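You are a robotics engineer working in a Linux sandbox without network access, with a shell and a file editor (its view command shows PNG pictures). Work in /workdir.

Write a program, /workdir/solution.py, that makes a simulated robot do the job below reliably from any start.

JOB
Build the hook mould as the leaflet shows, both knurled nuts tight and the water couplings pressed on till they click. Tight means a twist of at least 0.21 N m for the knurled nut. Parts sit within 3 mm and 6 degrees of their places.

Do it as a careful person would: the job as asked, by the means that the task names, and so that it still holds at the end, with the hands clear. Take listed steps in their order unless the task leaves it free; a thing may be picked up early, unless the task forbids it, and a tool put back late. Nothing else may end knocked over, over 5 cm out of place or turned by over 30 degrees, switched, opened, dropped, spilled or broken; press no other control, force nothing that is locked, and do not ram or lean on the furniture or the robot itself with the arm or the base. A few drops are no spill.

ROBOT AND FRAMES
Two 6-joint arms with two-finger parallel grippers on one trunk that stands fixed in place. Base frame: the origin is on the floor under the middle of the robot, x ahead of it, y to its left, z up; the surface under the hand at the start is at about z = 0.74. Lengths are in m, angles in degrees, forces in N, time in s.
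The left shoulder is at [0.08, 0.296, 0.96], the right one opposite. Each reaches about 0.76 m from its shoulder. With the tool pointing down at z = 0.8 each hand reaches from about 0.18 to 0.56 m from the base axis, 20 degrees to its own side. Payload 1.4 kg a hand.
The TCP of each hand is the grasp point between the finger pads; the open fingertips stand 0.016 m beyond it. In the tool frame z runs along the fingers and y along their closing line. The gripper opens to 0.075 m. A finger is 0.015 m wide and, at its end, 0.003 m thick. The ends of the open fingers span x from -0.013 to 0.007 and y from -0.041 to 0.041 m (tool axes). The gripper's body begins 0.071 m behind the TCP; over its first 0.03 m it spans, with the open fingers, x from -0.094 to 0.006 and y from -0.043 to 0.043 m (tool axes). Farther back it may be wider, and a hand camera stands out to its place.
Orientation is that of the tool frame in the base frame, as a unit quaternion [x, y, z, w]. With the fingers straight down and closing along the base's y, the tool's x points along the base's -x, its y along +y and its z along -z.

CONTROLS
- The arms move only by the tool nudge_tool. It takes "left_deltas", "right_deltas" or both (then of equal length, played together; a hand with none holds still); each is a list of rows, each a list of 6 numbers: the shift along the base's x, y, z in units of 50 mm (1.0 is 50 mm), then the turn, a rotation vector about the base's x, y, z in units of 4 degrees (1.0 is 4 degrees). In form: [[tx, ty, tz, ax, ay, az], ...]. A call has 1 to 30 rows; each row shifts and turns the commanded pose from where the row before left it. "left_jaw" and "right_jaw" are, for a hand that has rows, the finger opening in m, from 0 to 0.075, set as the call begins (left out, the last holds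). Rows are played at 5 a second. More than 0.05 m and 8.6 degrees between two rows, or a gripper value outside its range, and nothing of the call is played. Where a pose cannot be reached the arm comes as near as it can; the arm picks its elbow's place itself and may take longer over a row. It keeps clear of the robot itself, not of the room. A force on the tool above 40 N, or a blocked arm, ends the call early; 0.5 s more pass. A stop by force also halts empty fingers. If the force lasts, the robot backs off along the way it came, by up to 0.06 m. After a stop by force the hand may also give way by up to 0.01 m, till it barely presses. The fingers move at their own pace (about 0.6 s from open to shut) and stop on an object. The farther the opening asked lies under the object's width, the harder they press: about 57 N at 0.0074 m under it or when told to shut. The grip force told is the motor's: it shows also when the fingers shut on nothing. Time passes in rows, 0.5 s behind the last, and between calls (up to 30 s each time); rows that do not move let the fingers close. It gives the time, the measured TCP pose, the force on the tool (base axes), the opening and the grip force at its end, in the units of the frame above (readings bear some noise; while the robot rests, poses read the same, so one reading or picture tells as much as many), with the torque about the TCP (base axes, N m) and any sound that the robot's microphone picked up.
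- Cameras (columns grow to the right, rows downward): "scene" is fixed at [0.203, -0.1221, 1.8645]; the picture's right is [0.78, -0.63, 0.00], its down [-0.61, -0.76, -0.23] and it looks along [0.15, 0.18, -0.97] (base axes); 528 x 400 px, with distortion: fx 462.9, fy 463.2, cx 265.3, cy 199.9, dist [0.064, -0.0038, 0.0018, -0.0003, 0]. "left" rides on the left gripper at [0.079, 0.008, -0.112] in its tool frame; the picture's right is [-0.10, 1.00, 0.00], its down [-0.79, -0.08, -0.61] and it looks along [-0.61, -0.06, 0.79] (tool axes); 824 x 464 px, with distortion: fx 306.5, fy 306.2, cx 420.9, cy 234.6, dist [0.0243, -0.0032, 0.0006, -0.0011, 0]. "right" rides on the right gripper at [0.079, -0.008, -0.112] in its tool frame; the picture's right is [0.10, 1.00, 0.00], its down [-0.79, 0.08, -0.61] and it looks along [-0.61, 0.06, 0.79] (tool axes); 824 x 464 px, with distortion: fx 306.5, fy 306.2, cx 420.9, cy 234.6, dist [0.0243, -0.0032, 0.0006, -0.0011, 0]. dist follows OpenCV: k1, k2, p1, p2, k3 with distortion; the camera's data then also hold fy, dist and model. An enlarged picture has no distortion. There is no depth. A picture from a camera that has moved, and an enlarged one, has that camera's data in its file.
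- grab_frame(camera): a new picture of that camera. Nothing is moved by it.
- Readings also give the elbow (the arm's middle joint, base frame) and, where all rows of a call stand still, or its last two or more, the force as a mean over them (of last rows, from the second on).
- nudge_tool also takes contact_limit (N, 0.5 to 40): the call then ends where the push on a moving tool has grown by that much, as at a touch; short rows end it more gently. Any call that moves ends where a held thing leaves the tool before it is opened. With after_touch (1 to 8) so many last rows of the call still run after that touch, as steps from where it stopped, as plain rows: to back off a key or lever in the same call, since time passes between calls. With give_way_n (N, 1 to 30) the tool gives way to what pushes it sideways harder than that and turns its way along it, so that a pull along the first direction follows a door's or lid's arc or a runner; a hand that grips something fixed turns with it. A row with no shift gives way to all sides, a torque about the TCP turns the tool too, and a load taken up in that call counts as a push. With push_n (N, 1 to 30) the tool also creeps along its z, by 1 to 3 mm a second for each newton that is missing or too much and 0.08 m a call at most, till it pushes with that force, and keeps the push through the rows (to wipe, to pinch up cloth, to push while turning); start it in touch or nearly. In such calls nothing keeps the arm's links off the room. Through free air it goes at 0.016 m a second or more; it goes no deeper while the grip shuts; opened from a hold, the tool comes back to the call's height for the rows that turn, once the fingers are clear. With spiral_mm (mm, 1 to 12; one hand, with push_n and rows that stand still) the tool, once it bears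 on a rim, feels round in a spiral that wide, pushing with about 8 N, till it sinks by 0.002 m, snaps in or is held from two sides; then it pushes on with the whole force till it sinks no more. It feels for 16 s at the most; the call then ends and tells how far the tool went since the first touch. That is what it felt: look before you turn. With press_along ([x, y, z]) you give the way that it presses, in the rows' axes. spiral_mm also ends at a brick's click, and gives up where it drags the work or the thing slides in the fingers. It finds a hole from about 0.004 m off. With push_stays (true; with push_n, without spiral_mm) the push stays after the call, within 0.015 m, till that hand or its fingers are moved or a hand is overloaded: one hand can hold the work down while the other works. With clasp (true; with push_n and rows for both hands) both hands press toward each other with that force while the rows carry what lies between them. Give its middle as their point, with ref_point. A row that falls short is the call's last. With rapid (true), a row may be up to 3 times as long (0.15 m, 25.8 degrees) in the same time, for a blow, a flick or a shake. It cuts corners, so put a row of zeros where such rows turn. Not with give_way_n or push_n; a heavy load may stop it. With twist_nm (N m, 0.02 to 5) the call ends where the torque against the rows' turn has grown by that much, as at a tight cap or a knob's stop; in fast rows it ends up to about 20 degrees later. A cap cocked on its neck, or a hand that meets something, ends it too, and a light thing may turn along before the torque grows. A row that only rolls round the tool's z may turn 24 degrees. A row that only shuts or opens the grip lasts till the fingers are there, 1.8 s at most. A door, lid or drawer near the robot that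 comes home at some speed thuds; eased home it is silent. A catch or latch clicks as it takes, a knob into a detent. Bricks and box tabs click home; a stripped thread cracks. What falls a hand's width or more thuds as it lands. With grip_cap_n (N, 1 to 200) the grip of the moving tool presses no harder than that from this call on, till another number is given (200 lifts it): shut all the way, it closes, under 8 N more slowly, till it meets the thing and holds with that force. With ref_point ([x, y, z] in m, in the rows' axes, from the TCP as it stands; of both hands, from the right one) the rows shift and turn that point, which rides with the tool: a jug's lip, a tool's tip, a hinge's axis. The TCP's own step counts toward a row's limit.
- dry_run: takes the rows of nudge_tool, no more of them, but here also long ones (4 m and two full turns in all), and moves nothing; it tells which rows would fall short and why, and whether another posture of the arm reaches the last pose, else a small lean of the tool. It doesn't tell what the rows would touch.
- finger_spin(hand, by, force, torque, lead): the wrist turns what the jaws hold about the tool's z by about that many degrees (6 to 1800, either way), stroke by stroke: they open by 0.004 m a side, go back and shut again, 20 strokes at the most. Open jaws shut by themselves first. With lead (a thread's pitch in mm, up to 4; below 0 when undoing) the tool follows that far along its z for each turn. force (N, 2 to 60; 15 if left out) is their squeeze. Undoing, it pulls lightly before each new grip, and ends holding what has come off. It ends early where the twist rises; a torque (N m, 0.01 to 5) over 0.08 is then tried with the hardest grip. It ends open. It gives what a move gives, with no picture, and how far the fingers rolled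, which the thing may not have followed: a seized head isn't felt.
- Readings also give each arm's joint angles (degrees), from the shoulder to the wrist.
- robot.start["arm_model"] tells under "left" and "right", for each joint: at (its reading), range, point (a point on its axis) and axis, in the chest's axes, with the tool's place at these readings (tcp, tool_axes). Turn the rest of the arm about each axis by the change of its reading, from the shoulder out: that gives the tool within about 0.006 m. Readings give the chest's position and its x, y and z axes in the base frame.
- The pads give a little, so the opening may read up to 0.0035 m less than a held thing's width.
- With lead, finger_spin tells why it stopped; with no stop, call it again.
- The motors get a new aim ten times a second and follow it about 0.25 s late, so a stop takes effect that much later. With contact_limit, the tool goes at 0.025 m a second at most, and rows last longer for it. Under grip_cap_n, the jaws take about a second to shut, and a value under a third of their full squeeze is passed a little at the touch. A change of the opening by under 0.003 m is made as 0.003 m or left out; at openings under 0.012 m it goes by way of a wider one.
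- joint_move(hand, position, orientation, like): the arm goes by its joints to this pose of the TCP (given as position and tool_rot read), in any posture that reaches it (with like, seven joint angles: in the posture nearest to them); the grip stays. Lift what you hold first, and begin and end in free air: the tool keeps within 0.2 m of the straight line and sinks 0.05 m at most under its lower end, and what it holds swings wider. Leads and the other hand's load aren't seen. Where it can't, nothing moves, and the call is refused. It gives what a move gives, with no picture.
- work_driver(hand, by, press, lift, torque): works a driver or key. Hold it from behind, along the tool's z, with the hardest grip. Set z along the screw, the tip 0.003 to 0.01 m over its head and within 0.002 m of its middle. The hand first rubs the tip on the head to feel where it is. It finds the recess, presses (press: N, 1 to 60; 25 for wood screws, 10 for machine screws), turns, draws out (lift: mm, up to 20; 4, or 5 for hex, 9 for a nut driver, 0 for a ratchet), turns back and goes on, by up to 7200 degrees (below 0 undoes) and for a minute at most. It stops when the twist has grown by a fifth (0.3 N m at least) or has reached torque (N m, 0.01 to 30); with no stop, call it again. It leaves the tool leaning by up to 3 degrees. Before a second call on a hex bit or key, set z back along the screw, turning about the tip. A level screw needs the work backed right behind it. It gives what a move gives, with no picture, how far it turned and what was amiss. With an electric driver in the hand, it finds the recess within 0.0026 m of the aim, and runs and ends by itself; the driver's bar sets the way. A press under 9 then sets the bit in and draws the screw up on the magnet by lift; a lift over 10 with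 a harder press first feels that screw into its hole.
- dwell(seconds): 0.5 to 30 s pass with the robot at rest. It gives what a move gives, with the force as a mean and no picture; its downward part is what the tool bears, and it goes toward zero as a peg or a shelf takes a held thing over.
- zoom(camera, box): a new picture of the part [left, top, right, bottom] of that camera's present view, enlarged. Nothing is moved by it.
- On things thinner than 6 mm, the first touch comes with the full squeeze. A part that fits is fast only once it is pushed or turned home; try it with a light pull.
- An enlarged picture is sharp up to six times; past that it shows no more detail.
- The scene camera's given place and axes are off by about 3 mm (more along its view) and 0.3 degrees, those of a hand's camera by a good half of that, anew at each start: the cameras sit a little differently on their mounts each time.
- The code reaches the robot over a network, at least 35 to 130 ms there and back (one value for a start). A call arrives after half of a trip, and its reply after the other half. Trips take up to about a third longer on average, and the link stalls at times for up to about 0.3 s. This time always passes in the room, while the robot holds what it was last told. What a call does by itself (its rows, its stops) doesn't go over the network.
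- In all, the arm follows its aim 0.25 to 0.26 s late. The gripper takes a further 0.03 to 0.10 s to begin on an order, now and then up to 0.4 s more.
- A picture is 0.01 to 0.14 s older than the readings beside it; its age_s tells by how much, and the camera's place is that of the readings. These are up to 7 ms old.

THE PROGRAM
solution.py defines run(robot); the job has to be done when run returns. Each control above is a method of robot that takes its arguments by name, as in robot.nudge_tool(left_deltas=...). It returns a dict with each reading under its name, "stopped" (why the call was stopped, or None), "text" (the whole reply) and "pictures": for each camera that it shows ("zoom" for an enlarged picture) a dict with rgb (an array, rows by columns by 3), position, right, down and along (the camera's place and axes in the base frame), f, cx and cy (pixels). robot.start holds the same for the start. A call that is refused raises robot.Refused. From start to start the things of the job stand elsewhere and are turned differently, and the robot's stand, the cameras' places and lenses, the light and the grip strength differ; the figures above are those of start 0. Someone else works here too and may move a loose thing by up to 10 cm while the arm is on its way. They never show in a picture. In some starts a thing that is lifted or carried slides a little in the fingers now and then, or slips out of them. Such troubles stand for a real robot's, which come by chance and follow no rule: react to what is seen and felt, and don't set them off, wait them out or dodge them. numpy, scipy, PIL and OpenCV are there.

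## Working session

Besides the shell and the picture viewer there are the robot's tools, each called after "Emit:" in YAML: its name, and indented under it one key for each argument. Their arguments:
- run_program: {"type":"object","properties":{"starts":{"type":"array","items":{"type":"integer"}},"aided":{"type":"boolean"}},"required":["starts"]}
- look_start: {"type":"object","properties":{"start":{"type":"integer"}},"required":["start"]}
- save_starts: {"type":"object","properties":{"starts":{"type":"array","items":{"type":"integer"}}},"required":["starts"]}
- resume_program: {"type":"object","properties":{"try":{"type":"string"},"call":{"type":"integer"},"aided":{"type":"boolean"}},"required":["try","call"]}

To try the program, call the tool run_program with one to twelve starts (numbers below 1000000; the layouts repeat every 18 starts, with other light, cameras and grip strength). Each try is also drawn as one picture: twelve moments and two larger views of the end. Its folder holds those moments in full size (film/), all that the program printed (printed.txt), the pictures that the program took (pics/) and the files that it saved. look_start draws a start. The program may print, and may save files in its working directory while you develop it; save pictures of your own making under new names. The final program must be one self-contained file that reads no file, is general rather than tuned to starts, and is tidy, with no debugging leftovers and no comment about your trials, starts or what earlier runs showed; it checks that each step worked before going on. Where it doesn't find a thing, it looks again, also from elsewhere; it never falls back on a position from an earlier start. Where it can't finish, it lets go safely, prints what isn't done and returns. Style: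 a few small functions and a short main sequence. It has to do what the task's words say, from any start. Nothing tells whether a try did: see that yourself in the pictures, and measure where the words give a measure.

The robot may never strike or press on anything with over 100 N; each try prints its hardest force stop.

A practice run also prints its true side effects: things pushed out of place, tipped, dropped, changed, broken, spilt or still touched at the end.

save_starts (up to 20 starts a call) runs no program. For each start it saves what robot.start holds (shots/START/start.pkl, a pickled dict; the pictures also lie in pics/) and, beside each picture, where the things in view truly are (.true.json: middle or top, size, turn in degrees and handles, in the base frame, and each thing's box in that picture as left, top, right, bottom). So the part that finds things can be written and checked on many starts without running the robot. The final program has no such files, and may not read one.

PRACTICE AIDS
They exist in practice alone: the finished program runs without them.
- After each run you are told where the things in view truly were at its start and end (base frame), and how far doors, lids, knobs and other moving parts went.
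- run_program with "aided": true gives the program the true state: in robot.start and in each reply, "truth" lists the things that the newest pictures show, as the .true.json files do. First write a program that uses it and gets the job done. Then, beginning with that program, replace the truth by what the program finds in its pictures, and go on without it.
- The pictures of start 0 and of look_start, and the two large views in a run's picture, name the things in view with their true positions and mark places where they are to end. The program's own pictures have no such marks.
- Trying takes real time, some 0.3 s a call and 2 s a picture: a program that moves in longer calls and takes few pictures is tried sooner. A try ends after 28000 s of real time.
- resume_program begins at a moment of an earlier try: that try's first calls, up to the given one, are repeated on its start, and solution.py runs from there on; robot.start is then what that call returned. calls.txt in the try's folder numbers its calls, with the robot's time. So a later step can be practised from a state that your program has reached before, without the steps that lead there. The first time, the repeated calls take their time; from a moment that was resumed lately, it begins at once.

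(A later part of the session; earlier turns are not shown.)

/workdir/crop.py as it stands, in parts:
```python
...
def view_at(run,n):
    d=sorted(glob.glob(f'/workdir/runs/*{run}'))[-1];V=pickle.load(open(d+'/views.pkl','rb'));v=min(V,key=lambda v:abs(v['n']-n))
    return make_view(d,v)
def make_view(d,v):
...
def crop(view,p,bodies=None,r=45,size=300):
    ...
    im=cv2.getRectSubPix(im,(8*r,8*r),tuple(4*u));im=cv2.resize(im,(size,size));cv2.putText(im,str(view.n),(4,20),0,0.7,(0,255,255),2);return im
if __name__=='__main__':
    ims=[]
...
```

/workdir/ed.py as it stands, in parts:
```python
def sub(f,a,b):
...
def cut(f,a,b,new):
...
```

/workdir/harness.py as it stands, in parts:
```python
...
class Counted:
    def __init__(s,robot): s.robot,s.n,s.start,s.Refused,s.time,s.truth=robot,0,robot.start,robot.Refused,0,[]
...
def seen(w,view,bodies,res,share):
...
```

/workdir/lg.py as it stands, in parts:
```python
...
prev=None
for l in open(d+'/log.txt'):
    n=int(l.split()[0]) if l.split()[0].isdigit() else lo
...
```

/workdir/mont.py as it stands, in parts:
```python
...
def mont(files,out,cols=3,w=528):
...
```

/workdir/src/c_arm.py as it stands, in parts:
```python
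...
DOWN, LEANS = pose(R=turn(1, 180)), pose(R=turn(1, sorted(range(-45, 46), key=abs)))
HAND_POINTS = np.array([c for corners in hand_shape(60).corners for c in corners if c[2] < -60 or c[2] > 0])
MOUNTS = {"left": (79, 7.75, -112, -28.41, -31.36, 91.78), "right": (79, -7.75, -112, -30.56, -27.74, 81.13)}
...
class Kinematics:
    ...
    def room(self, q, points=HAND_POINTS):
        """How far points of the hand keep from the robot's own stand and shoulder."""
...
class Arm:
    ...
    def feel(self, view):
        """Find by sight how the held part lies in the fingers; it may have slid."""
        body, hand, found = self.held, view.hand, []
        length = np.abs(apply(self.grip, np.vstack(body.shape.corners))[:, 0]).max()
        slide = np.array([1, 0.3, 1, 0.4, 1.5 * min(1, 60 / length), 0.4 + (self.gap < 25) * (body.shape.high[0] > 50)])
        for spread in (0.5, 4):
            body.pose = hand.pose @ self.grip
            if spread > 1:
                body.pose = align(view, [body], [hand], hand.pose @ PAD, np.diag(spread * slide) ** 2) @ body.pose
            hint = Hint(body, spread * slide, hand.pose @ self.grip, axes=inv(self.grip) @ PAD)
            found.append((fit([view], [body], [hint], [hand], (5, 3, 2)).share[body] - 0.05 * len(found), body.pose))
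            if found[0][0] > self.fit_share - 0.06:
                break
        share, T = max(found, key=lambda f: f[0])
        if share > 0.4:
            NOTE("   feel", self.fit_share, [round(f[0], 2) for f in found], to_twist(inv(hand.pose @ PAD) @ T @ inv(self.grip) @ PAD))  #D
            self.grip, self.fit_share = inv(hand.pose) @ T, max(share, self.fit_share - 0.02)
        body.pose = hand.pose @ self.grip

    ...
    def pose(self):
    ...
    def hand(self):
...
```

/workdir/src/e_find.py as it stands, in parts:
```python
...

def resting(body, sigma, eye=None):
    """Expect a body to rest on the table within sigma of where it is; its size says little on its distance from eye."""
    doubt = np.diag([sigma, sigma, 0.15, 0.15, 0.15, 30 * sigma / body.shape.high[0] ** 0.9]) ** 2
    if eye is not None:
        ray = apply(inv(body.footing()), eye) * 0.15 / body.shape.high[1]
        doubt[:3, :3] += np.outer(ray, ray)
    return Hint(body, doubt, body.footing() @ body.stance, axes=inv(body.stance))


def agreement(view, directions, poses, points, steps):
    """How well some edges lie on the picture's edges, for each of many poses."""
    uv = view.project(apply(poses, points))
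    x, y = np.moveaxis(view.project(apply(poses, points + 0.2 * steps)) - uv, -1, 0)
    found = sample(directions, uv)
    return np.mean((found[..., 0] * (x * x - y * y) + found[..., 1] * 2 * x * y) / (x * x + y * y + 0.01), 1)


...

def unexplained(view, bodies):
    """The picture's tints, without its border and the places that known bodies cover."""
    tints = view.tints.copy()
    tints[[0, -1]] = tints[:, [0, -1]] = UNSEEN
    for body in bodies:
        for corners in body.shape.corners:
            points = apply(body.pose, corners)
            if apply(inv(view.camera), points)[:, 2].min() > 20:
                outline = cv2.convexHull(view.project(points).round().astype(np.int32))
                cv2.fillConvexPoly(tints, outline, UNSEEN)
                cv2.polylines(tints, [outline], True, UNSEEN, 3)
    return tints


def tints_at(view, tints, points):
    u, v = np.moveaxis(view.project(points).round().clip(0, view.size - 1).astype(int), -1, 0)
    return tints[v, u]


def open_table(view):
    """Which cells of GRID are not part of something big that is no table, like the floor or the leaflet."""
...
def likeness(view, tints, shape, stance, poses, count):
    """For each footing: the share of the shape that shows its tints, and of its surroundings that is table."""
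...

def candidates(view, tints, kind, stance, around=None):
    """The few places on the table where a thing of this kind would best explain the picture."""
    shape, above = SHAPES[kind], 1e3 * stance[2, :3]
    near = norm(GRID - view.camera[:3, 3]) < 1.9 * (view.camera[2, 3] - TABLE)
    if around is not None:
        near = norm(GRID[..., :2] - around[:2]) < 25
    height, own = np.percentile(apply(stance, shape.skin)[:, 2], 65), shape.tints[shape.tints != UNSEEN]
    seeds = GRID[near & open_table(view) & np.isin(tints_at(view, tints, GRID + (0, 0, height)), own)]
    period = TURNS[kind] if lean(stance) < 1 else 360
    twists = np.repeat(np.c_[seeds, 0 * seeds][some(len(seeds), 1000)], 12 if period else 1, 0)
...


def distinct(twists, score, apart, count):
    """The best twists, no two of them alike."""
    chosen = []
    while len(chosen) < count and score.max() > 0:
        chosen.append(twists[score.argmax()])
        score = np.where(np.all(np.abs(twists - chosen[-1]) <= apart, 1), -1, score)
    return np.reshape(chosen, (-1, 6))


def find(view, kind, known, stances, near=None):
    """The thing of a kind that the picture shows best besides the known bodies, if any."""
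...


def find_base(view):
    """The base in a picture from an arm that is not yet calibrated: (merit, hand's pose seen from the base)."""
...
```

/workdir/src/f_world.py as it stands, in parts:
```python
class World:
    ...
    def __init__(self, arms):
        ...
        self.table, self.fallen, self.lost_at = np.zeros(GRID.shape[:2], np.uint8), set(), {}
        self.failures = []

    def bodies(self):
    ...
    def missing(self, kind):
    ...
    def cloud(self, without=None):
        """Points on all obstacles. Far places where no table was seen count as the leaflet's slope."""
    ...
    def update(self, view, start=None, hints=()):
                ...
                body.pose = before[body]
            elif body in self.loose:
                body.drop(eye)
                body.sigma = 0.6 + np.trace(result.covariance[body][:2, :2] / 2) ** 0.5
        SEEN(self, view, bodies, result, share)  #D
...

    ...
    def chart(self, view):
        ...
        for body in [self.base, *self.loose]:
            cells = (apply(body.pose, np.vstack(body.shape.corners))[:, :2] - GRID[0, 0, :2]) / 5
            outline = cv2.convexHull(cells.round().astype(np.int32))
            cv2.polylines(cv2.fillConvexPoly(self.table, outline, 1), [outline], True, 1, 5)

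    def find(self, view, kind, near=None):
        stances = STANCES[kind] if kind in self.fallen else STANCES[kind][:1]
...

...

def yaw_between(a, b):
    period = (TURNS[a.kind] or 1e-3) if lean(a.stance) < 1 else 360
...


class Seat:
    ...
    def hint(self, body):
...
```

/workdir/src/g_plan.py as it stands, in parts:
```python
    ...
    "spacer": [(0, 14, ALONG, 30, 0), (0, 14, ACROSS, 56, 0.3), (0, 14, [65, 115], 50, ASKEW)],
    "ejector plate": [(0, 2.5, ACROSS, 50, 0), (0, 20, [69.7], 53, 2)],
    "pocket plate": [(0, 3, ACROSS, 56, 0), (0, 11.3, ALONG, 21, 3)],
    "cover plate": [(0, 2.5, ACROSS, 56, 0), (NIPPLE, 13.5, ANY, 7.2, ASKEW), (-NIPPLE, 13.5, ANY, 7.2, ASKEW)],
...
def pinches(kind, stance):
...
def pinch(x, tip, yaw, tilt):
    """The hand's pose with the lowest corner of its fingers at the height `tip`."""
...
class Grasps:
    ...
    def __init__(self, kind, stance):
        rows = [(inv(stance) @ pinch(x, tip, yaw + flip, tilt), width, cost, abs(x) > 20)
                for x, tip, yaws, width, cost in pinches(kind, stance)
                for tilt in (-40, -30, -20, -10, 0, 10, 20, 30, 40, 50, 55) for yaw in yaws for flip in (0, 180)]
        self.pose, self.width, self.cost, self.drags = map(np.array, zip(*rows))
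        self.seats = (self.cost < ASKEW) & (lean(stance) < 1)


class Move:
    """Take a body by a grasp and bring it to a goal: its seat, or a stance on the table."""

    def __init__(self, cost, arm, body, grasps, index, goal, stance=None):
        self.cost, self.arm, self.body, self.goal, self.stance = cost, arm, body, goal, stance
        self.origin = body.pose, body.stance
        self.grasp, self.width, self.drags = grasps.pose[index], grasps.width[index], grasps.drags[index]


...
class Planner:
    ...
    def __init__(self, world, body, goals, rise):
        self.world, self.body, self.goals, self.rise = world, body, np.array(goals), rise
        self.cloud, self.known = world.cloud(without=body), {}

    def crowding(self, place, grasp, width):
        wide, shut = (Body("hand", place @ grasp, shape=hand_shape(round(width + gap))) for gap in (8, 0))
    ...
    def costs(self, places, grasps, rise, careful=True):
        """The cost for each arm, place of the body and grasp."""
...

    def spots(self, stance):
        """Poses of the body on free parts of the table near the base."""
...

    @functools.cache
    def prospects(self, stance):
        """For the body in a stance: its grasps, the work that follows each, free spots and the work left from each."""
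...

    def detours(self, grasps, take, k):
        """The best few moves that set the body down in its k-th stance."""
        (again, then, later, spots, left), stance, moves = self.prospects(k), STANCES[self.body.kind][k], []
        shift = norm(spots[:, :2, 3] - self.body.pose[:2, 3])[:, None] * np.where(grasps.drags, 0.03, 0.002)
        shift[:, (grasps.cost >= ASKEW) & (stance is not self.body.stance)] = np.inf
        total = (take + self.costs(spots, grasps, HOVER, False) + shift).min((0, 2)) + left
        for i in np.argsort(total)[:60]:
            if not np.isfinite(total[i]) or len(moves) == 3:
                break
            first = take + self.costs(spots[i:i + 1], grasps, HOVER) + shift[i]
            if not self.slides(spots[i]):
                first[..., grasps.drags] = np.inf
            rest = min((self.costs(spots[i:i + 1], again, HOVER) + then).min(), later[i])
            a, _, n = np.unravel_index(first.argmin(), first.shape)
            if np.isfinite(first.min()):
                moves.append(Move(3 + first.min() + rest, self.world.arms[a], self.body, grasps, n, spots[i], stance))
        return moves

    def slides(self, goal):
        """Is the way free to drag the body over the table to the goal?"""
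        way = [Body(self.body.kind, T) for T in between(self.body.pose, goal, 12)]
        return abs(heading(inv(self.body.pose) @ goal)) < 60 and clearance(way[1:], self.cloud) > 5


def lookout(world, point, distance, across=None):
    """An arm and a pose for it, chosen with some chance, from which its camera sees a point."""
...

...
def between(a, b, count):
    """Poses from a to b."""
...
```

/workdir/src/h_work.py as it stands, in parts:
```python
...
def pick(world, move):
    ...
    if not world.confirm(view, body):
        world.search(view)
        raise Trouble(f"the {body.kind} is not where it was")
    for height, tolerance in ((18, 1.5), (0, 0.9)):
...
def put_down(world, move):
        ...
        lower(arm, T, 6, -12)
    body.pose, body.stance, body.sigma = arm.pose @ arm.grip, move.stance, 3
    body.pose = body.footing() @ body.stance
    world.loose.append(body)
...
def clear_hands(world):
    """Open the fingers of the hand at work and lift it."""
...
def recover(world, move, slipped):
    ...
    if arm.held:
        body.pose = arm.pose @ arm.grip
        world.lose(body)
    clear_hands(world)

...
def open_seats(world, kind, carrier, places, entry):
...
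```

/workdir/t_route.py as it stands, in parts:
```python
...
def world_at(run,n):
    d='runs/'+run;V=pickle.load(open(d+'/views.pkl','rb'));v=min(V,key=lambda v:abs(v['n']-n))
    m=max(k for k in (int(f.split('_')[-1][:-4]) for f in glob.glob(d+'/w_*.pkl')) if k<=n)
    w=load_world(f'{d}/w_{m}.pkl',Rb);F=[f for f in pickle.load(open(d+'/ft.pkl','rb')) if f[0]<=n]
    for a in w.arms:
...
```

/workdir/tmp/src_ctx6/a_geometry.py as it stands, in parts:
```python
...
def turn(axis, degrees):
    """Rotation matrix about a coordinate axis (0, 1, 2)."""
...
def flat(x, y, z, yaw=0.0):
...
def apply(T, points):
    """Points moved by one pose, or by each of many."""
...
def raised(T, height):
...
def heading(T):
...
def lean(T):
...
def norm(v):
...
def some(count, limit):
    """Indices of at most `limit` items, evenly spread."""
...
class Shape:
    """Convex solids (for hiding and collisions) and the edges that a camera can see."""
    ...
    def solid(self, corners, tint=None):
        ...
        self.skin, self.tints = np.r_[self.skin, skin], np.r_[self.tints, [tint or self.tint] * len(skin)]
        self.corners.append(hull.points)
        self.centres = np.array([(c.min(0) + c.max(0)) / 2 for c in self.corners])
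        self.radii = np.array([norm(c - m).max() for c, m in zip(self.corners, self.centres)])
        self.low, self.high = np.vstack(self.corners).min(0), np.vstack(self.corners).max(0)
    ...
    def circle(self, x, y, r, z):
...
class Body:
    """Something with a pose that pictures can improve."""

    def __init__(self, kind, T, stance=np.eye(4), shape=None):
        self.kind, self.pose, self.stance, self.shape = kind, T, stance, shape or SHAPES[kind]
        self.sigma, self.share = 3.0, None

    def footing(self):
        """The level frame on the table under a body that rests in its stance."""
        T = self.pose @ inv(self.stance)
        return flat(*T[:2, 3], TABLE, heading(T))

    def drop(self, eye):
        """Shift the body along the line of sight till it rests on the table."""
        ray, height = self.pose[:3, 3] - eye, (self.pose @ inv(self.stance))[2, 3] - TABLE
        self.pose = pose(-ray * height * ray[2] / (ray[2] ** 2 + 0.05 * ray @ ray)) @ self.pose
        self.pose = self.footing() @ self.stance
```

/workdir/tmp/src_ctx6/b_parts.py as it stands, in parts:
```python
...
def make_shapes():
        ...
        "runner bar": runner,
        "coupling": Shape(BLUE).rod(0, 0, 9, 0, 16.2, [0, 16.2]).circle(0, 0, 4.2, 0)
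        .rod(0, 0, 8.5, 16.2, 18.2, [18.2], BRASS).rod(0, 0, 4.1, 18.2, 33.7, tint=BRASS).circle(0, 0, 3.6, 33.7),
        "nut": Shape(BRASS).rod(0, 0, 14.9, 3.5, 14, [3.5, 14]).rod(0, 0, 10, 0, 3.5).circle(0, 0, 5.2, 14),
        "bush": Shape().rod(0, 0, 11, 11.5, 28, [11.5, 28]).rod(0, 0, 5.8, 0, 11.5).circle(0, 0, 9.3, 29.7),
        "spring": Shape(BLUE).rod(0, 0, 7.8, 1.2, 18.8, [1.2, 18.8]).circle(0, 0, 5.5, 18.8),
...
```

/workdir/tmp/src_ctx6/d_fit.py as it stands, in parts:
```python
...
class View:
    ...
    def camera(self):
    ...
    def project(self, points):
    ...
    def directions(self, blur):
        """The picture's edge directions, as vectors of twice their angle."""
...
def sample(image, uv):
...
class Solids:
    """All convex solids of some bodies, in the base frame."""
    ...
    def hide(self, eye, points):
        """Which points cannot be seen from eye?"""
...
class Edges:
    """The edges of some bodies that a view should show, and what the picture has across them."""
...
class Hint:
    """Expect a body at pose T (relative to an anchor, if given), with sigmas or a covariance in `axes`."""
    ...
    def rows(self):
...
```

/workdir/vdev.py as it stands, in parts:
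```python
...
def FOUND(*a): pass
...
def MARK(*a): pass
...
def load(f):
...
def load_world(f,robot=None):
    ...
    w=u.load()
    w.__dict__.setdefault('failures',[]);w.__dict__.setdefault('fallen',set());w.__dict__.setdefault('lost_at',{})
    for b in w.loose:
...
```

View /workdir/tmp/z.png

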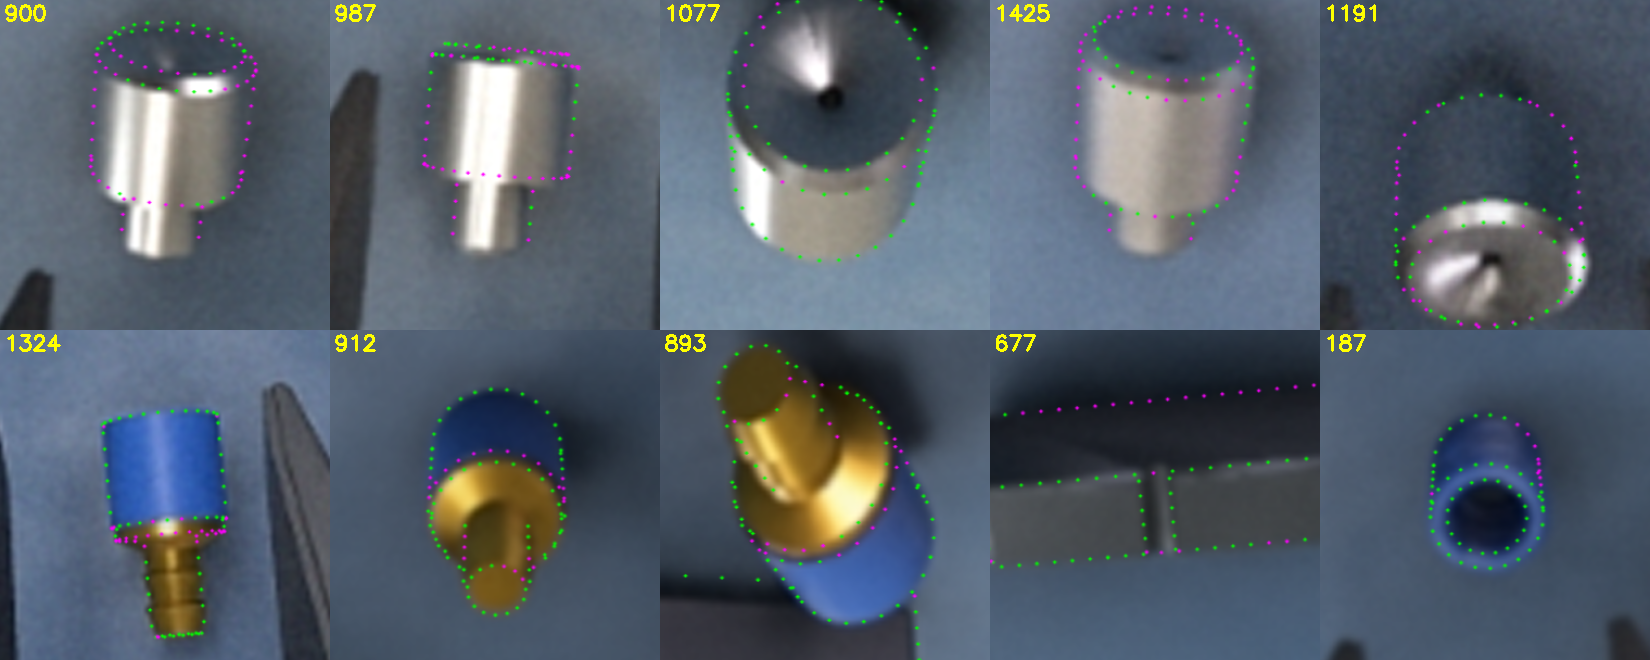

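```bash
cd /workdir && cp -r src tmp/src_ctx7 && cat ed.py
python - <<'E'
from ed import *
# shapes
sub('b','''        "coupling": Shape(BLUE).rod(0, 0, 9, 0, 16.2, [0, 16.2]).circle(0, 0, 4.2, 0)
        .rod(0, 0, 8.5, 16.2, 18.2, [18.2], BRASS).rod(0, 0, 4.1, 18.2, 33.7, tint=BRASS).circle(0, 0, 3.6, 33.7),''',
'''        "coupling": Shape(BLUE).rod(0, 0, 9, 0, 16.2, [0, 16.2]).circle(0, 0, 4.2, 0)
        .rod(0, 0, 8.5, 16.2, 17.4, tint=BRASS).rod(0, 0, 4.1, 20, 33.7, tint=BRASS).circle(0, 0, 3.6, 33.7),''')
sub('b','.rod(0, 0, 5.8, 0, 11.5).circle(0, 0, 9.3, 29.7)','.rod(0, 0, 5.8, 0, 11.5, [0.3]).circle(0, 0, 9.3, 29.7)')
# body
sub('a','''    def __init__(self, kind, T, stance=np.eye(4), shape=None):
        self.kind, self.pose, self.stance, self.shape = kind, T, stance, shape or SHAPES[kind]
        self.sigma, self.share = 3.0, None

    def footing(self):
        """The level frame on the table under a body that rests in its stance."""
        T = self.pose @ inv(self.stance)
        return flat(*T[:2, 3], TABLE, heading(T))
''','''    def __init__(self, kind, T, stance=np.eye(4), shape=None, perched=False):
        self.kind, self.pose, self.stance, self.shape = kind, T, stance, shape or SHAPES[kind]
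        self.sigma, self.share, self.perched = 3.0, None, perched

    def footing(self):
        """The frame under a body that rests in its stance: level on the table, unless it is perched on something."""
        T = self.pose @ inv(self.stance)
        return T if self.perched else flat(*T[:2, 3], TABLE, heading(T))
''')
sub('c','if c[2] < -60 or c[2] > 0]','if c[2] < -50 or c[2] > 0]')
sub('c','''            found.append((fit([view], [body], [hint], [hand], (5, 3, 2)).share[body] - 0.05 * len(found), body.pose))
''','''            share = fit([view], [body], [hint], [hand], (5, 3, 2)).share[body]
            found.append((share - len(found) * (0.04 + 0.012 * np.sum(hint.rows()[0] ** 2)), body.pose))
''')
cut('e','def resting(','def agreement(','''def cells(points):
    """The columns and rows of GRID at which points lie."""
    return (points[..., :2] - GRID[0, 0, :2]) / 5


def heights(points):
    """For each cell of GRID, how high above the table the points reach there."""
    found = np.zeros(GRID.shape[:2], np.float32)
    column, row = cells(points).round().clip(0, np.array(found.shape[::-1]) - 1).astype(int).T
    np.maximum.at(found, (row, column), np.maximum(points[:, 2] - TABLE, 0.1))
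    return found


def freedom(body, sigma):
    """How far a body may be off, in the axes of its footing, if its place is known to sigma."""
    spin = 30 * sigma / body.shape.high[0] ** 0.9
    return np.array([sigma, sigma, 0.15, 0.15, 0.15, spin]) + body.perched * np.array([0, 0, sigma, sigma, min(spin, sigma), 0])


def resting(body, sigma, eye=None):
    """Expect a body to rest within sigma of where it is; its size says little on its distance from eye."""
    doubt = np.diag(freedom(body, sigma)) ** 2
    if eye is not None and not body.perched:
        ray = apply(inv(body.footing()), eye) * 0.15 / body.shape.high[1]
        doubt[:3, :3] += np.outer(ray, ray)
    return Hint(body, doubt, body.footing() @ body.stance, axes=inv(body.stance))


''')
cut('e','def unexplained(','def tints_at(','''def unexplained(view, bodies):
    """The picture's tints, without its border and what known bodies account for."""
    tints = view.tints.copy()
    tints[[0, -1]] = tints[:, [0, -1]] = UNSEEN
    for own in {b.shape.colours for b in bodies}:
        covered = np.zeros_like(tints)
        for points in [apply(b.pose, corners) for b in bodies if b.shape.colours == own for corners in b.shape.corners]:
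            if apply(inv(view.camera), points)[:, 2].min() > 20:
                outline = cv2.convexHull(view.project(points).round().astype(np.int32))
                cv2.polylines(cv2.fillConvexPoly(covered, outline, 1), [outline], True, 1, 3)
        tints[(covered > 0) & np.isin(tints, (BARE, GREY, *own))] = UNSEEN
    return tints


''')
sub('a','''        self.corners.append(hull.points)
''','''        self.corners.append(hull.points)
        self.colours = tuple(set(self.tints) - {UNSEEN})
''')
cut('e','def candidates(','def distinct(','''def footings(places):
    """Poses from rows of a position and three angles."""
    return pose(places[:, :3], Rotation.from_euler("xyz", places[:, 3:], degrees=True).as_matrix())


def perch(places, skin, relief):
    """Those places on the table where a skin meets the relief, lifted and tipped till it rests there."""
    under = skin[skin[:, 2] < np.ptp(skin[:, 2]) / 6]
    under = under[some(len(under), 80)]
    lift = sample(relief, cells(apply(footings(places), under))) - under[:, 2]
    places, lift = places[lift.max(1) > 3], lift[lift.max(1) > 3]
    steps = np.array([(a, b) for a in (0, -1, 1) for b in (0, -1, 1)])
    for size in (0.27, 0.18, 0.09, 0.045, 0.02):
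        step = size * steps[np.argmin([(lift - under[:, :2] @ s).max(1) for s in size * steps], 0)]
        lift -= step @ under[:, :2].T
        places[:, 3:5] += np.degrees(step[:, ::-1]) * (1, -1)
    places[:, 2] += lift.max(1)
    return places


def candidates(view, tints, kind, stance, around=None, relief=None):
    """The few places on the table, or on a relief, where a thing of this kind would best explain the picture."""
    shape, above, perched = SHAPES[kind], 1e3 * stance[2, :3], relief is not None
    near = norm(GRID - view.camera[:3, 3]) < 1.9 * (view.camera[2, 3] - TABLE)
    if around is not None:
        near = norm(GRID[..., :2] - around[:2]) < 25
    skin = apply(stance, shape.skin)
    tops = GRID + np.multiply.outer(np.percentile(skin[:, 2], 65) + (relief if perched else 0), (0, 0, 1))
    alike = np.isin(tints_at(view, tints, tops), shape.colours)
    seeds = GRID[near & (cv2.dilate(np.uint8(alike), np.ones((5, 5))) > 0 if perched else alike & open_table(view))]
    period = TURNS[kind] if lean(stance) < 1 else 360
    places = np.repeat(np.c_[seeds, 0 * seeds][some(len(seeds), 1000)], 12 if period else 1, 0)
    places[:, 5] = RANDOM.uniform(0, period, len(places))
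    if perched and len(places):
        places = perch(places, skin, relief)
    points, steps = shape.edges(above)
    pick = np.flatnonzero(~Solids([Body(kind, np.eye(4))]).hide(above, points))
    pick = pick[some(len(pick), 80)]
    points, steps = apply(stance, points[pick]), steps[pick] @ stance[:3, :3].T
    wander = np.array([4, 4, 3 * perched, 3 * perched, 2 * perched, min(300 / shape.high[0], 15, period)])
    for blur, keep, scale in ((0, 60, 1), (2.5, 30, 0.5), (1.5, 12, 0.25), (1.0, 4, 0)):
        if not len(places):
            return []
        poses = footings(places)
        colour, bare = likeness(view, tints, shape, stance, poses, 48 if blur else 24)
        score = colour + 0.7 * bare + (blur and 1.5 * blur * agreement(view, view.directions(blur), poses, points, steps))
        best = distinct(places, np.where((colour > 0.4) & (bare > 0.3), score, -1), 3 * wander * max(scale, 0.5), keep)
        places = np.repeat(best, 25 if scale else 1, 0)
        places += scale * wander * RANDOM.normal(size=places.shape)
    poses = footings(places)
    reversed_too = np.r_[poses, poses[:2 * (period == 360)] @ flat(0, 0, 0, 180)]
    return [Body(kind, T @ stance, stance, perched=perched) for T in reversed_too]


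def beneath(view, kind, T):
    """The best guess for a part that went straight down from the pose T, as it does on a post or in a pocket."""
    poses = np.array([raised(T, -depth) for depth in np.arange(0, max(T[2, 3] - TABLE - 12, 1), 1.5)])
    body = Body(kind, poses[len(poses) // 2])
    edges = Edges(view, [body], Solids([body]))
    if lean(T) > 20 or len(edges.uv) < 20:
        return []
    score = agreement(view, view.directions(2), poses, edges.local, edges.steps @ T[:3, :3])
    return [Body(kind, poses[score.argmax()], UPRIGHT, perched=True)]


''')
sub('e','''def distinct(twists, score, apart, count):
    """The best twists, no two of them alike."""
    chosen = []
    while len(chosen) < count and score.max() > 0:
        chosen.append(twists[score.argmax()])
        score = np.where(np.all(np.abs(twists - chosen[-1]) <= apart, 1), -1, score)''','''def distinct(places, score, apart, count):
    """The best places, no two of them alike."""
    chosen = []
    while len(chosen) < count and score.max() > 0:
        chosen.append(places[score.argmax()])
        score = np.where(np.all(np.abs(places - chosen[-1]) <= apart, 1), -1, score)''')
cut('e','def find(','def find_base(','''def barbed(view, tints, body):
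    """Is there brass right next to a blue part? That tells a coupling from a spring."""
    disc = np.array([(x, y, 0) for x in range(-20, 21) for y in range(-20, 21) if x * x + y * y < 400])
    found = tints_at(view, tints, apply(body.pose, (0, 0, 9)) + disc @ view.camera[:3, :3].T)
    return np.sum(found == BRASS) > 0.08 * np.sum(found == BLUE)


def evidence(view, bodies, others):
    """How far the picture bears out the edges that some bodies should show."""
    result = fit([view], bodies, [], others, (2,))
    return sum((result.share[b] - 0.45) * result.seen[b] for b in bodies)


def merit(view, tints, body, known, lenience=0.0):
    """Fit a guessed body to the picture. Gives how well it explains it, or 0 if that is not good enough."""
    result = fit([view], [body], [resting(body, 3)], known, reaches=(4, 2))
    body.share, seen = result.share[body], result.seen[body]
    (colour,), (bare,) = likeness(view, tints, body.shape, body.stance, body.footing()[None], 100)
    FOUND(view, body.kind, body.share, seen, colour, bare, body)  #D
    if body.shape.tint == BLUE:
        good = body.share > 0.42 - lenience / 2 and barbed(view, tints, body) == (body.kind == "coupling")
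    else:
        good = body.share > (0.48 if body.kind == "bush" else 0.55) - lenience + 0.5 * max(0.7 - bare, 0) * (not body.perched)
    good = good and seen > 0.08 * len(body.shape.points)
    if good and body.perched:
        near = [b for b in known if b.kind != "hand"]
        others = [b for b in known if b not in near]
        good = evidence(view, [body, *near], others) > evidence(view, near, others) + (0.12 - lenience) * seen
        colour = max(colour, 0.65 * (colour > 0.37 and body.shape.tint == GREY))
    return (body.share + colour - 0.9) * seen ** 0.5 * (1 - 0.08 * body.perched) if good and colour > 0.6 - lenience else 0


''')
cut('f','    def find(self','def yaw_between','''    def find(self, view, kinds, near=None, belief=None):
        """The thing of these kinds that the picture shows best besides the known bodies, if any.

        A belief takes part with a head start; a part that fell may lie in any stance, and on other things.
        """
        known, guesses = [*self.bodies(), view.hand], []
        tints = unexplained(view, known)
        for kind in kinds:
            for stance in STANCES[kind] if kind in self.fallen else STANCES[kind][:1]:
                guesses += candidates(view, tints, kind, stance, near)
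                if kind in self.dropped:
                    guesses += candidates(view, tints, kind, stance, near, self.relief())
            if kind in self.dropped and (near is None or norm((self.dropped[kind][:3, 3] - near)[:2]) < 25):
                guesses += beneath(view, kind, self.dropped[kind])
        found = [(merit(view, tints, body, known), body) for body in guesses]
        if belief:
            twin = Body(belief.kind, belief.pose, belief.stance, perched=belief.perched)
            found.append((1.12 * merit(view, tints, twin, known, 0.17), belief))
        return max([(0, None), *found], key=lambda f: f[0])[1]

    def relief(self):
        """How high the known things stand on each cell of GRID."""
        points = np.vstack([apply(b.pose, b.shape.skin) for b in self.bodies()])
        return cv2.morphologyEx(heights(points), cv2.MORPH_CLOSE, np.ones((3, 3)))

    def search(self, view, wanted=None):
        """Look again at the things that fit badly, forget those that are gone, and look for the missing."""
        for body in [b for b in self.loose if b.share is not None and b.share < 0.6]:
            self.loose.remove(body)
            tints = unexplained(view, [*self.bodies(), view.hand])
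            if likeness(view, tints, body.shape, body.stance, body.footing()[None], 100)[0] > 0.33:
                near = body.footing()[:3, 3] if body.share > 0.35 or COUNTS[body.kind] > 1 else None
                self.loose.append(self.find(view, lookalikes(body.kind, wanted), near, body) or body)
            else:
                self.lost_at[body.kind] = body.pose[:3, 3]
        for kind in SHAPES:
            while self.missing(kind) > 0 and (body := self.find(view, [kind])):
                self.loose.append(body)
        for body in self.loose:
            body.share = None

    def confirm(self, view, body):
        """Does a close view show the body about as it is believed to lie? If not, the belief is replaced."""
        self.loose.remove(body)
        best = self.find(view, lookalikes(body.kind), body.footing()[:3, 3], body)
        if best and best.kind == body.kind and best.stance is body.stance and best.perched == body.perched:
            yaw = yaw_between(best, body)
            if abs(yaw) < 8 and norm(best.pose[:3, 3] - body.pose[:3, 3]) < 12:
                yaw += heading(body.footing()) - heading(best.footing())
                body.pose, best = best.footing() @ flat(0, 0, 0, yaw) @ body.stance, body
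        self.loose.append(best) if best else self.lose(body)
        return best is body

    def lose(self, body, dropped=False):
        """Note where a part was last; from now on it may lie in any stance."""
        self.lost_at[body.kind] = body.pose[:3, 3]
        self.fallen.add(body.kind)
        if dropped:
            self.dropped[body.kind] = body.pose


def lookalikes(kind, wanted=None):
    """The kinds for which a thing may have been taken by mistake."""
    return [k for k, shape in SHAPES.items() if shape.tint == SHAPES[kind].tint and (k in (kind, wanted) or shape.tint == BLUE)]


''')
sub('f','''        self.failures = []
''','''        self.dropped, self.failures = {}, []
''')
sub('f','''            elif body in self.loose:
                body.drop(eye)
''','''            elif body in self.loose:
                body.perched or body.drop(eye)
''')
sub('f','''            cells = (apply(body.pose, np.vstack(body.shape.corners))[:, :2] - GRID[0, 0, :2]) / 5
            outline = cv2.convexHull(cells.round().astype(np.int32))
''','''            outline = cv2.convexHull(cells(apply(body.pose, np.vstack(body.shape.corners))).round().astype(np.int32))
''')
sub('f','''                body.perched or body.drop(eye)
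''','''                body.drop(eye)
''')
sub('a','''        ray, height = self.pose[:3, 3] - eye, (self.pose @ inv(self.stance))[2, 3] - TABLE
''','''        ray, height = self.pose[:3, 3] - eye, (self.pose @ inv(self.stance) - self.footing())[2, 3]
''')
sub('a','"""Shift the body along the line of sight till it rests on the table."""','"""Shift the body along the line of sight till it rests on its footing."""')
# planner
sub('g','(0, 20, [69.7], 53, 2)]','(0, 20, [69.7], 53, ASKEW)]')
sub('g','(0, 11.3, ALONG, 21, 3)]','(0, 11.3, ALONG, 21, ASKEW)]')
sub('g','''        rows = [(inv(stance) @ pinch(x, tip, yaw + flip, tilt), width, cost, abs(x) > 20)
                for x, tip, yaws, width, cost in pinches(kind, stance)
                for tilt in (-40, -30, -20, -10, 0, 10, 20, 30, 40, 50, 55) for yaw in yaws for flip in (0, 180)]
        self.pose, self.width, self.cost, self.drags = map(np.array, zip(*rows))
        self.seats = (self.cost < ASKEW) & (lean(stance) < 1)
''','''        rows = [(inv(stance) @ pinch(x, tip, yaw + flip, tilt), width, cost, np.inf if abs(x) > 20 else 8)
                for x, tip, yaws, width, cost in pinches(kind, stance)
                for tilt in (-36, -30, -20, -10, 0, 10, 20, 30, 40, 48, 54) for yaw in yaws for flip in (0, 180)]
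        self.pose, self.width, self.cost, risk = map(np.array, zip(*rows))
        self.seats = (self.cost < ASKEW) & (lean(stance) < 1)
        self.risk = np.where((self.cost >= ASKEW) & ("plate" in kind), risk, 0)  # of lifting, rather than dragging
''')
sub('g','''    def __init__(self, cost, arm, body, grasps, index, goal, stance=None):''','''    def __init__(self, cost, arm, body, grasps, index, goal, stance=None, slides=False):''')
sub('g','grasps.width[index], grasps.drags[index]','grasps.width[index], slides and grasps.risk[index] > 0')
cut('g','    def spots(','    @functools.cache','''    def room(self, poses):
        """How far the body keeps from other things and from unseen places, at each of many poses."""
        skin = self.body.shape.skin[some(len(self.body.shape.skin), 150)]
        return sample(self.free, cells(apply(poses, skin))).min(1)

    def spots(self, stance):
        """Poses of the body on free parts of the table, round the base and round its present place."""
        x, y, yaw = *self.body.pose[:2, 3], heading(self.body.footing())
        ranges = ((260, -450, 0), (560, 450, 360), 200), ((x - 160, y - 120, yaw - 70), (x + 10, y + 120, yaw + 70), 100)
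        found = []
        for low, high, count in ranges:
            x, y, yaw = RANDOM.uniform(low, high, (4000, 3)).T
            spots = pose(np.c_[x, y, 0 * x + TABLE], turn(2, yaw)) @ stance
            found.append(spots[(self.room(spots) > 16) & (x > 250)][:count])
        return np.vstack(found)

''')
sub('g','''        self.cloud, self.known = world.cloud(without=body), {}
''','''        self.cloud, self.known = world.cloud(without=body), {}
        self.free = 5 * cv2.distanceTransform(world.table * (heights(self.cloud) == 0), cv2.DIST_L2, 3)
''')
cut('g','    def detours(','def lookout(','''    def detours(self, grasps, take, k):
        """The best few moves that set the body down in its k-th stance."""
        (again, then, later, spots, left), stance, moves = self.prospects(k), STANCES[self.body.kind][k], []
        slides = np.array([grasps.risk.any() and self.slides(spot) for spot in spots], bool)
        shift = norm(spots[:, :2, 3] - self.body.pose[:2, 3])[:, None] * np.where(grasps.risk, 0.01, 0.002)
        shift += np.where(slides[:, None], 0, grasps.risk)
        shift[:, (grasps.cost >= ASKEW) & (stance is not self.body.stance)] = np.inf
        total = (take + self.costs(spots, grasps, HOVER, False) + shift).min((0, 2)) + left
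        for i in np.argsort(total)[:60]:
            if not np.isfinite(total[i]) or len(moves) == 3:
                break
            first = take + self.costs(spots[i:i + 1], grasps, HOVER) + shift[i]
            rest = min((self.costs(spots[i:i + 1], again, HOVER) + then).min(), later[i])
            a, _, n = np.unravel_index(first.argmin(), first.shape)
            if np.isfinite(first.min()):
                moves.append(Move(3 + first.min() + rest, self.world.arms[a], self.body, grasps, n, spots[i], stance, slides[i]))
        return moves

    def slides(self, goal):
        """Is the way free to drag the body over the table to the goal?"""
        near = abs(heading(inv(self.body.pose) @ goal)) < 75 and not self.body.perched
        return near and self.room(between(self.body.pose, goal, 12)[1:]).min() > 6


''')
sub('h','''    body.pose, body.stance, body.sigma = arm.pose @ arm.grip, move.stance, 3
''','''    body.pose, body.stance, body.sigma, body.perched = arm.pose @ arm.grip, move.stance, 3, False
''')
sub('h','''        body.pose = arm.pose @ arm.grip
        world.lose(body)
    clear_hands(world)''','''        body.pose = arm.pose @ arm.grip
        world.lose(body, dropped=True)
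    clear_hands(world)''')
sub('h','''                world.search(view)
        if any(b.kind == kind''','''                world.search(view, kind)
        if any(b.kind == kind''')
E
sed -i "s/w.__dict__.setdefault('failures',\[\]);/w.__dict__.setdefault('failures',[]);w.__dict__.setdefault('dropped',{});[b.__dict__.setdefault('perched',False) for b in w.bodies()];/" vdev.py
python t_plan.py 0 1 2 3 4 5 6 7 8 > tmp/p1.txt 2>&1 & python t_plan.py 9 10 11 12 13 14 15 16 17 > tmp/p2.txt 2>&1; wait; cat tmp/p1.txt tmp/p2.txt | sed -E 's/ (spa|ins|nut|rin|bus|spr|run)[LR][0-4]\/[0-9]+( |$)/ /g;s/ (spa|ins|nut|rin|bus|spr|run)[LR][0-4]\/[0-9]+( |$)/ /g'
```

```text
def sub(f,a,b):
    f='/workdir/src/'+[x for x in __import__('os').listdir('/workdir/src') if x[0]==f][0] if len(f)==1 else f
    s=open(f).read();assert s.count(a)==1,(f,s.count(a),a);open(f,'w').write(s.replace(a,b))
def cut(f,a,b,new):
    f='/workdir/src/'+[x for x in __import__('os').listdir('/workdir/src') if x[0]==f][0] if len(f)==1 else f
    s=open(f).read();i=s.index(a);j=s.index(b,i+1) if b else len(s);open(f,'w').write(s[:i]+new+s[j:])
0 39s ejeL2/10 pocL1/20 insR5/0> runL5/20 covR3/30 rinR2/20 couL7/54> couL0/10 couL7/36> couL0/10
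1 64s ejeL9/30> ejeL2/20 sprL4/0> sprR7/48 pocL19/40D>h pocL3/30 insL16/54> runR14/54> covR12/20D>h covR1/20 nutL5/40 couL7/54> couL1/20 couL9/0> couL7/36> couR0/10
2 47s ejeR17/40D>h ejeR4/30 sprL4/0> pocL5/10> pocR1/10 insL4/30 covR2/20 rinR3/30 couL7/36> couR0/10 couL8/54> couR1/20
3 69s ejeR1/10 sprR6/20> pocL0/10 insR9/0> insR10/30> covR0/10 rinR1/10 couL10/10> couR7/54> couR0/10 couR9/10> couL7/54> couL0/10
4 36s ejeL18/48D>h ejeL2/20 pocL4/30 insL5/0 covR7/30> covL1/20 busR4/0> rinR5/0> couL10/0> couL7/36> couL0/10
5 55s spaL5/30> ejeL1/10 pocL0/10 insL5/20> insR12/20> covR0/10 rinR5/20 couL9/0> couL6/36> couL0/10 couL17/30> couL6/54> couL0/10
6 38s ejeR9/48> ejeL1/10 pocL6/10 insR5/0> runL6/10> covR3/30 rinR2/20 couL6/36> couL0/10 couL7/54> couL1/20
7 45s ejeL1/10 sprL5/30 pocL1/10 insL3/30 runR15/40> covR13/30D>h covR1/20 rinR2/20 couL6/36> couL0/10 couL7/54> couR1/10
8 43s ejeL6/30 pocL3/10 insL4/10 covR1/20 rinR3/20 couL6/54> couL0/10 couL7/36> couL1/20
9 64s ejeR5/30 sprL7/48 pocL1/20 insL5/20> insL6/20> runL6/0> covR1/10 rinR1/20 couL9/0> couL6/36> couL0/10 couL10/0> couL7/36> couR0/10
10 51s ejeR17/40D>h ejeR2/20 sprR14/54 pocL19/40D>h pocL6/40 insL8/10> runL7/0> covR3/10 rinR3/30 couL8/54> couR1/20 couR9/54> couL2/20
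11 57s spaR5/40 ejeR6/20> ejeR1/10 pocL2/20 insR5/20> covR0/10 rinR1/10 couL8/36> couR0/10 couL52/20> couL51/0> couL9/0> couL6/54> couR0/10
12 53s ejeL5/30 pocL0/10 insL3/10 covR1/20 rinR1/20 couL10/0> couL6/36> couL0/10 couL54/0> couL9/0> couL6/54> couL0/10
13 45s ejeL14/54> ejeL1/10 sprR7/48 sprL10/48> pocL16/40D>h pocL2/20 insL3/10 covR2/20 rinR2/20 couL7/54> couL1/10 couL7/54> couR1/10
14 20s ejeR15/54> ejeL1/10 pocL6/40 insR5/0 covR3/20 rinR2/20 couL7/54> couL1/10
15 85s ejeR7/30> ejeR1/10 pocL1/20 insR5/10> covR12/20D>h covR0/10 rinR1/10 couL11/30> couL7/54> couL0/10 couL54/10> couL54/10> couL54/20> couL54/20> couL54/20> couL10/0> couL7/54> couR0/10
16 35s spaL4/0> ejeR11/54> ejeR1/10 pocL2/20 insL5/0> covR1/20 rinR1/20 couL7/36> couR0/10 couL7/54> couL0/10
17 43s ejeR1/10 pocL1/20 insR15/10> covR1/10 nutL7/30> rinR5/20 couL6/36> couL0/10 couL8/36> couR0/10
```

```bash
cd /workdir && python - <<'E'
from ed import *
sub('g','''            if not np.isfinite(total[i]) or len(moves) == 3:
                break
''','''            if total[i] + 4.5 >= min([move.cost for move in moves], default=np.inf):
                break
''')
sub('g','''        """The best few moves that set the body down in its k-th stance."""''','''        """The most promising moves that set the body down in its k-th stance."""''')
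E
cat > t_perch.py <<'E'
from crop import *
def world_for(run,n):
    d=sorted(glob.glob(f'runs/*{run}'))[-1];m=max(k for k in (int(f.split('_')[-1][:-4]) for f in glob.glob(d+'/w_*.pkl')) if k<=n)
    return load_world(f'{d}/w_{m}.pkl',Rb),d
if __name__=='__main__':
  ims=[]
  for a in sys.argv[1:]:
    run,n0,n1,kind=a.split(',');w,d=world_for(run,int(n0));w.loose=[b for b in w.loose if b.kind!=kind or '-k' in sys.argv]
    w.fallen.add(kind);w.dropped[kind]=pose(w.lost_at.get(kind,(400,0,900)))
    for v in pickle.load(open(d+'/views.pkl','rb')):
        if int(n0)<=v['n']<=int(n1) and v['held'] is None:
            view=make_view(d,v);t=time.time();b=w.find(view,[kind])
            print(run,v['n'],f'{time.time()-t:.1f}s',b and (b.perched,round(b.share,2),b.pose[:3,3].round(1),round(heading(b.pose)),round(lean(b.pose),1)))
            if b: ims.append(crop(view,b.pose[:3,3],[b],130,400))
  mont(ims[:12],'tmp/z.png',4,400)
E
python t_perch.py "041_start207,200,219,ejector plate" "041_start214,156,172,ejector plate" "041_start204,129,156,ejector plate" "038_start28,155,170,ejector plate" 2>&1 | sed 's/np.float64//g'
```

```text
041_start207 203 0.7s (True, (0.71), array([457. ,  -1.3, 756.3]), -4, (0.7))
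041_start207 205 0.6s (True, (0.74), array([456.7,  -2.8, 757. ]), 176, (1.0))
041_start207 207 0.6s (True, (0.77), array([456.9,  -2.2, 756.7]), 176, (0.3))
041_start207 209 0.5s (True, (0.7), array([457.7,  -1.7, 755.7]), -4, (0.8))
041_start207 211 0.6s (True, (0.78), array([457.2,  -2. , 756. ]), 176, (0.6))
041_start207 214 0.5s (True, (0.78), array([457.3,  -3.1, 755.9]), -3, (0.3))
041_start207 217 0.5s (True, (0.71), array([457.2,  -1.9, 756.3]), -4, (0.2))
041_start214 158 0.5s (True, (0.76), array([479. , -19.8, 755.8]), 21, (0.5))
041_start214 161 0.5s (True, (0.78), array([479.3, -19.8, 756. ]), 21, (0.1))
041_start214 164 0.5s (True, (0.8), array([478.4, -19.2, 756.8]), 21, (0.5))
041_start214 166 0.4s (True, (0.77), array([479.4, -20.1, 755.4]), 22, (0.8))
041_start214 169 0.5s (True, (0.79), array([479.1, -19.7, 756.2]), 21, (0.4))
041_start214 172 0.5s (True, (0.79), array([479. , -19.7, 756. ]), 21, (0.2))
041_start204 131 0.5s (True, (0.76), array([541.6,  14.4, 751.2]), 159, (7.8))
041_start204 133 0.4s (True, (0.58), array([532.4,  25. , 760.4]), 156, (10.7))
041_start204 135 0.4s (True, (0.71), array([539.4,  16.8, 754.4]), 159, (8.3))
041_start204 137 0.4s (True, (0.79), array([540.6,  15.1, 751.7]), 159, (7.9))
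041_start204 139 0.4s (True, (0.69), array([541. ,  15.9, 752.3]), 159, (7.5))
041_start204 144 0.4s (True, (0.77), array([540.9,  15.1, 751.7]), 159, (7.6))
041_start204 146 0.4s (True, (0.75), array([541.5,  14.6, 751.1]), 159, (7.6))
041_start204 149 0.5s (True, (0.77), array([541. ,  16.4, 751.9]), 158, (7.3))
041_start204 152 0.4s (True, (0.76), array([540.8,  15.2, 751.7]), 159, (7.7))
041_start204 154 0.4s (True, (0.77), array([541.5,  16.2, 752.6]), 159, (8.2))
041_start204 156 0.4s (True, (0.63), array([546.6,  13.6, 751.4]), 159, (9.8))
038_start28 158 0.5s (True, (0.79), array([503. , -50.6, 756.2]), 17, (0.1))
038_start28 161 0.4s None
038_start28 163 0.6s (True, (0.83), array([503.4, -50.7, 755.7]), 17, (0.3))
038_start28 165 0.5s (True, (0.76), array([504.7, -50.5, 757.8]), 16, (2.6))
038_start28 167 0.5s (True, (0.81), array([503.3, -51.4, 756.4]), 17, (0.3))
038_start28 170 0.5s (True, (0.79), array([503.4, -50.8, 755.9]), 17, (0.2))
```

```bash
cd /workdir && cat > t_false.py <<'E'
from t_perch import *
import re
ims=[];tot={}
for run in sys.argv[1:]:
    d='runs/'+run;marks=[(int(l.split()[0]),l.split('MARK ')[1].split(' t=')[0]) for l in open(d+'/log.txt') if ' MARK ' in l];V=pickle.load(open(d+'/views.pkl','rb'))
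    for (n,kind),(n0,_) in zip(marks[1:],marks):
        v=[v for v in V if n0<v['n']<=n and v['held'] is None]
        if not v: continue
        w,_=world_for(run,n);view=make_view(d,v[-1])
        if norm(view.hand.pose[:2,3]-w.base.pose[:2,3])>200: continue
        step=[s for s in STEPS if s[0]==kind][0];seat=open_seats(w,*step)
        if not seat: continue
        w.fallen.add(kind);w.dropped[kind]=raised(seat[0].poses()[0],seat[0].entry+5)
        t=time.time();b=w.find(view,[kind]);tot[kind]=tot.get(kind,[])+[round(time.time()-t,1)]
        if b:
            print(run,view.n,kind,b.perched,round(b.share,2),b.pose[:3,3].round(1),round(lean(b.pose)));ims.append(crop(view,b.pose[:3,3],[b],90,400))
print(tot)
if ims: mont(ims[:12],'tmp/z.png',4,400)
E
python t_false.py 041_start206 041_start209 041_start210 041_start212 041_start216
```

```text
041_start209 69 spacer True 0.59 [561.6   9.3 780.6] 25
041_start209 197 spring False 0.76 [ 321.  -295.3  740. ] 0
041_start209 988 coupling False 0.6 [567.9 169.8 749. ] 90
041_start212 454 runner bar True 0.66 [462.6 134.7 812.2] 174
041_start212 1076 coupling False 0.77 [ 477.8 -156.8  749. ] 90
{'spacer': [0.8, 0.9, 0.5, 0.5, 0.9], 'ejector plate': [0.0, 0.0, 0.0, 0.0, 0.0], 'spring': [0.1, 0.0, 0.2, 0.1, 0.0, 0.0, 0.0, 0.0, 0.0, 0.0], 'pocket plate': [0.5, 0.5, 0.5, 0.5, 0.3], 'insert': [2.0, 0.1, 0.1, 1.4, 1.8, 2.3, 1.5, 0.4, 2.1, 1.9, 2.5, 0.1, 0.1, 1.8, 2.5, 2.2, 1.8, 0.3, 1.5, 0.1, 1.4, 1.2], 'runner bar': [1.3, 1.4, 1.4, 1.2, 1.2], 'cover plate': [0.3, 0.3, 0.3, 0.3, 0.3], 'nut': [1.0, 0.4, 1.2, 0.1, 0.5, 0.4, 1.0, 0.1, 1.0, 0.4], 'bush': [0.6, 0.8, 0.6, 0.5, 0.6], 'ring': [0.3, 0.5, 0.3, 0.3, 0.3], 'coupling': [0.1, 0.2, 0.2, 0.0, 0.2, 0.0, 0.1, 0.1, 0.1, 0.1, 0.5, 0.2, 0.0, 0.2, 0.1]}
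```

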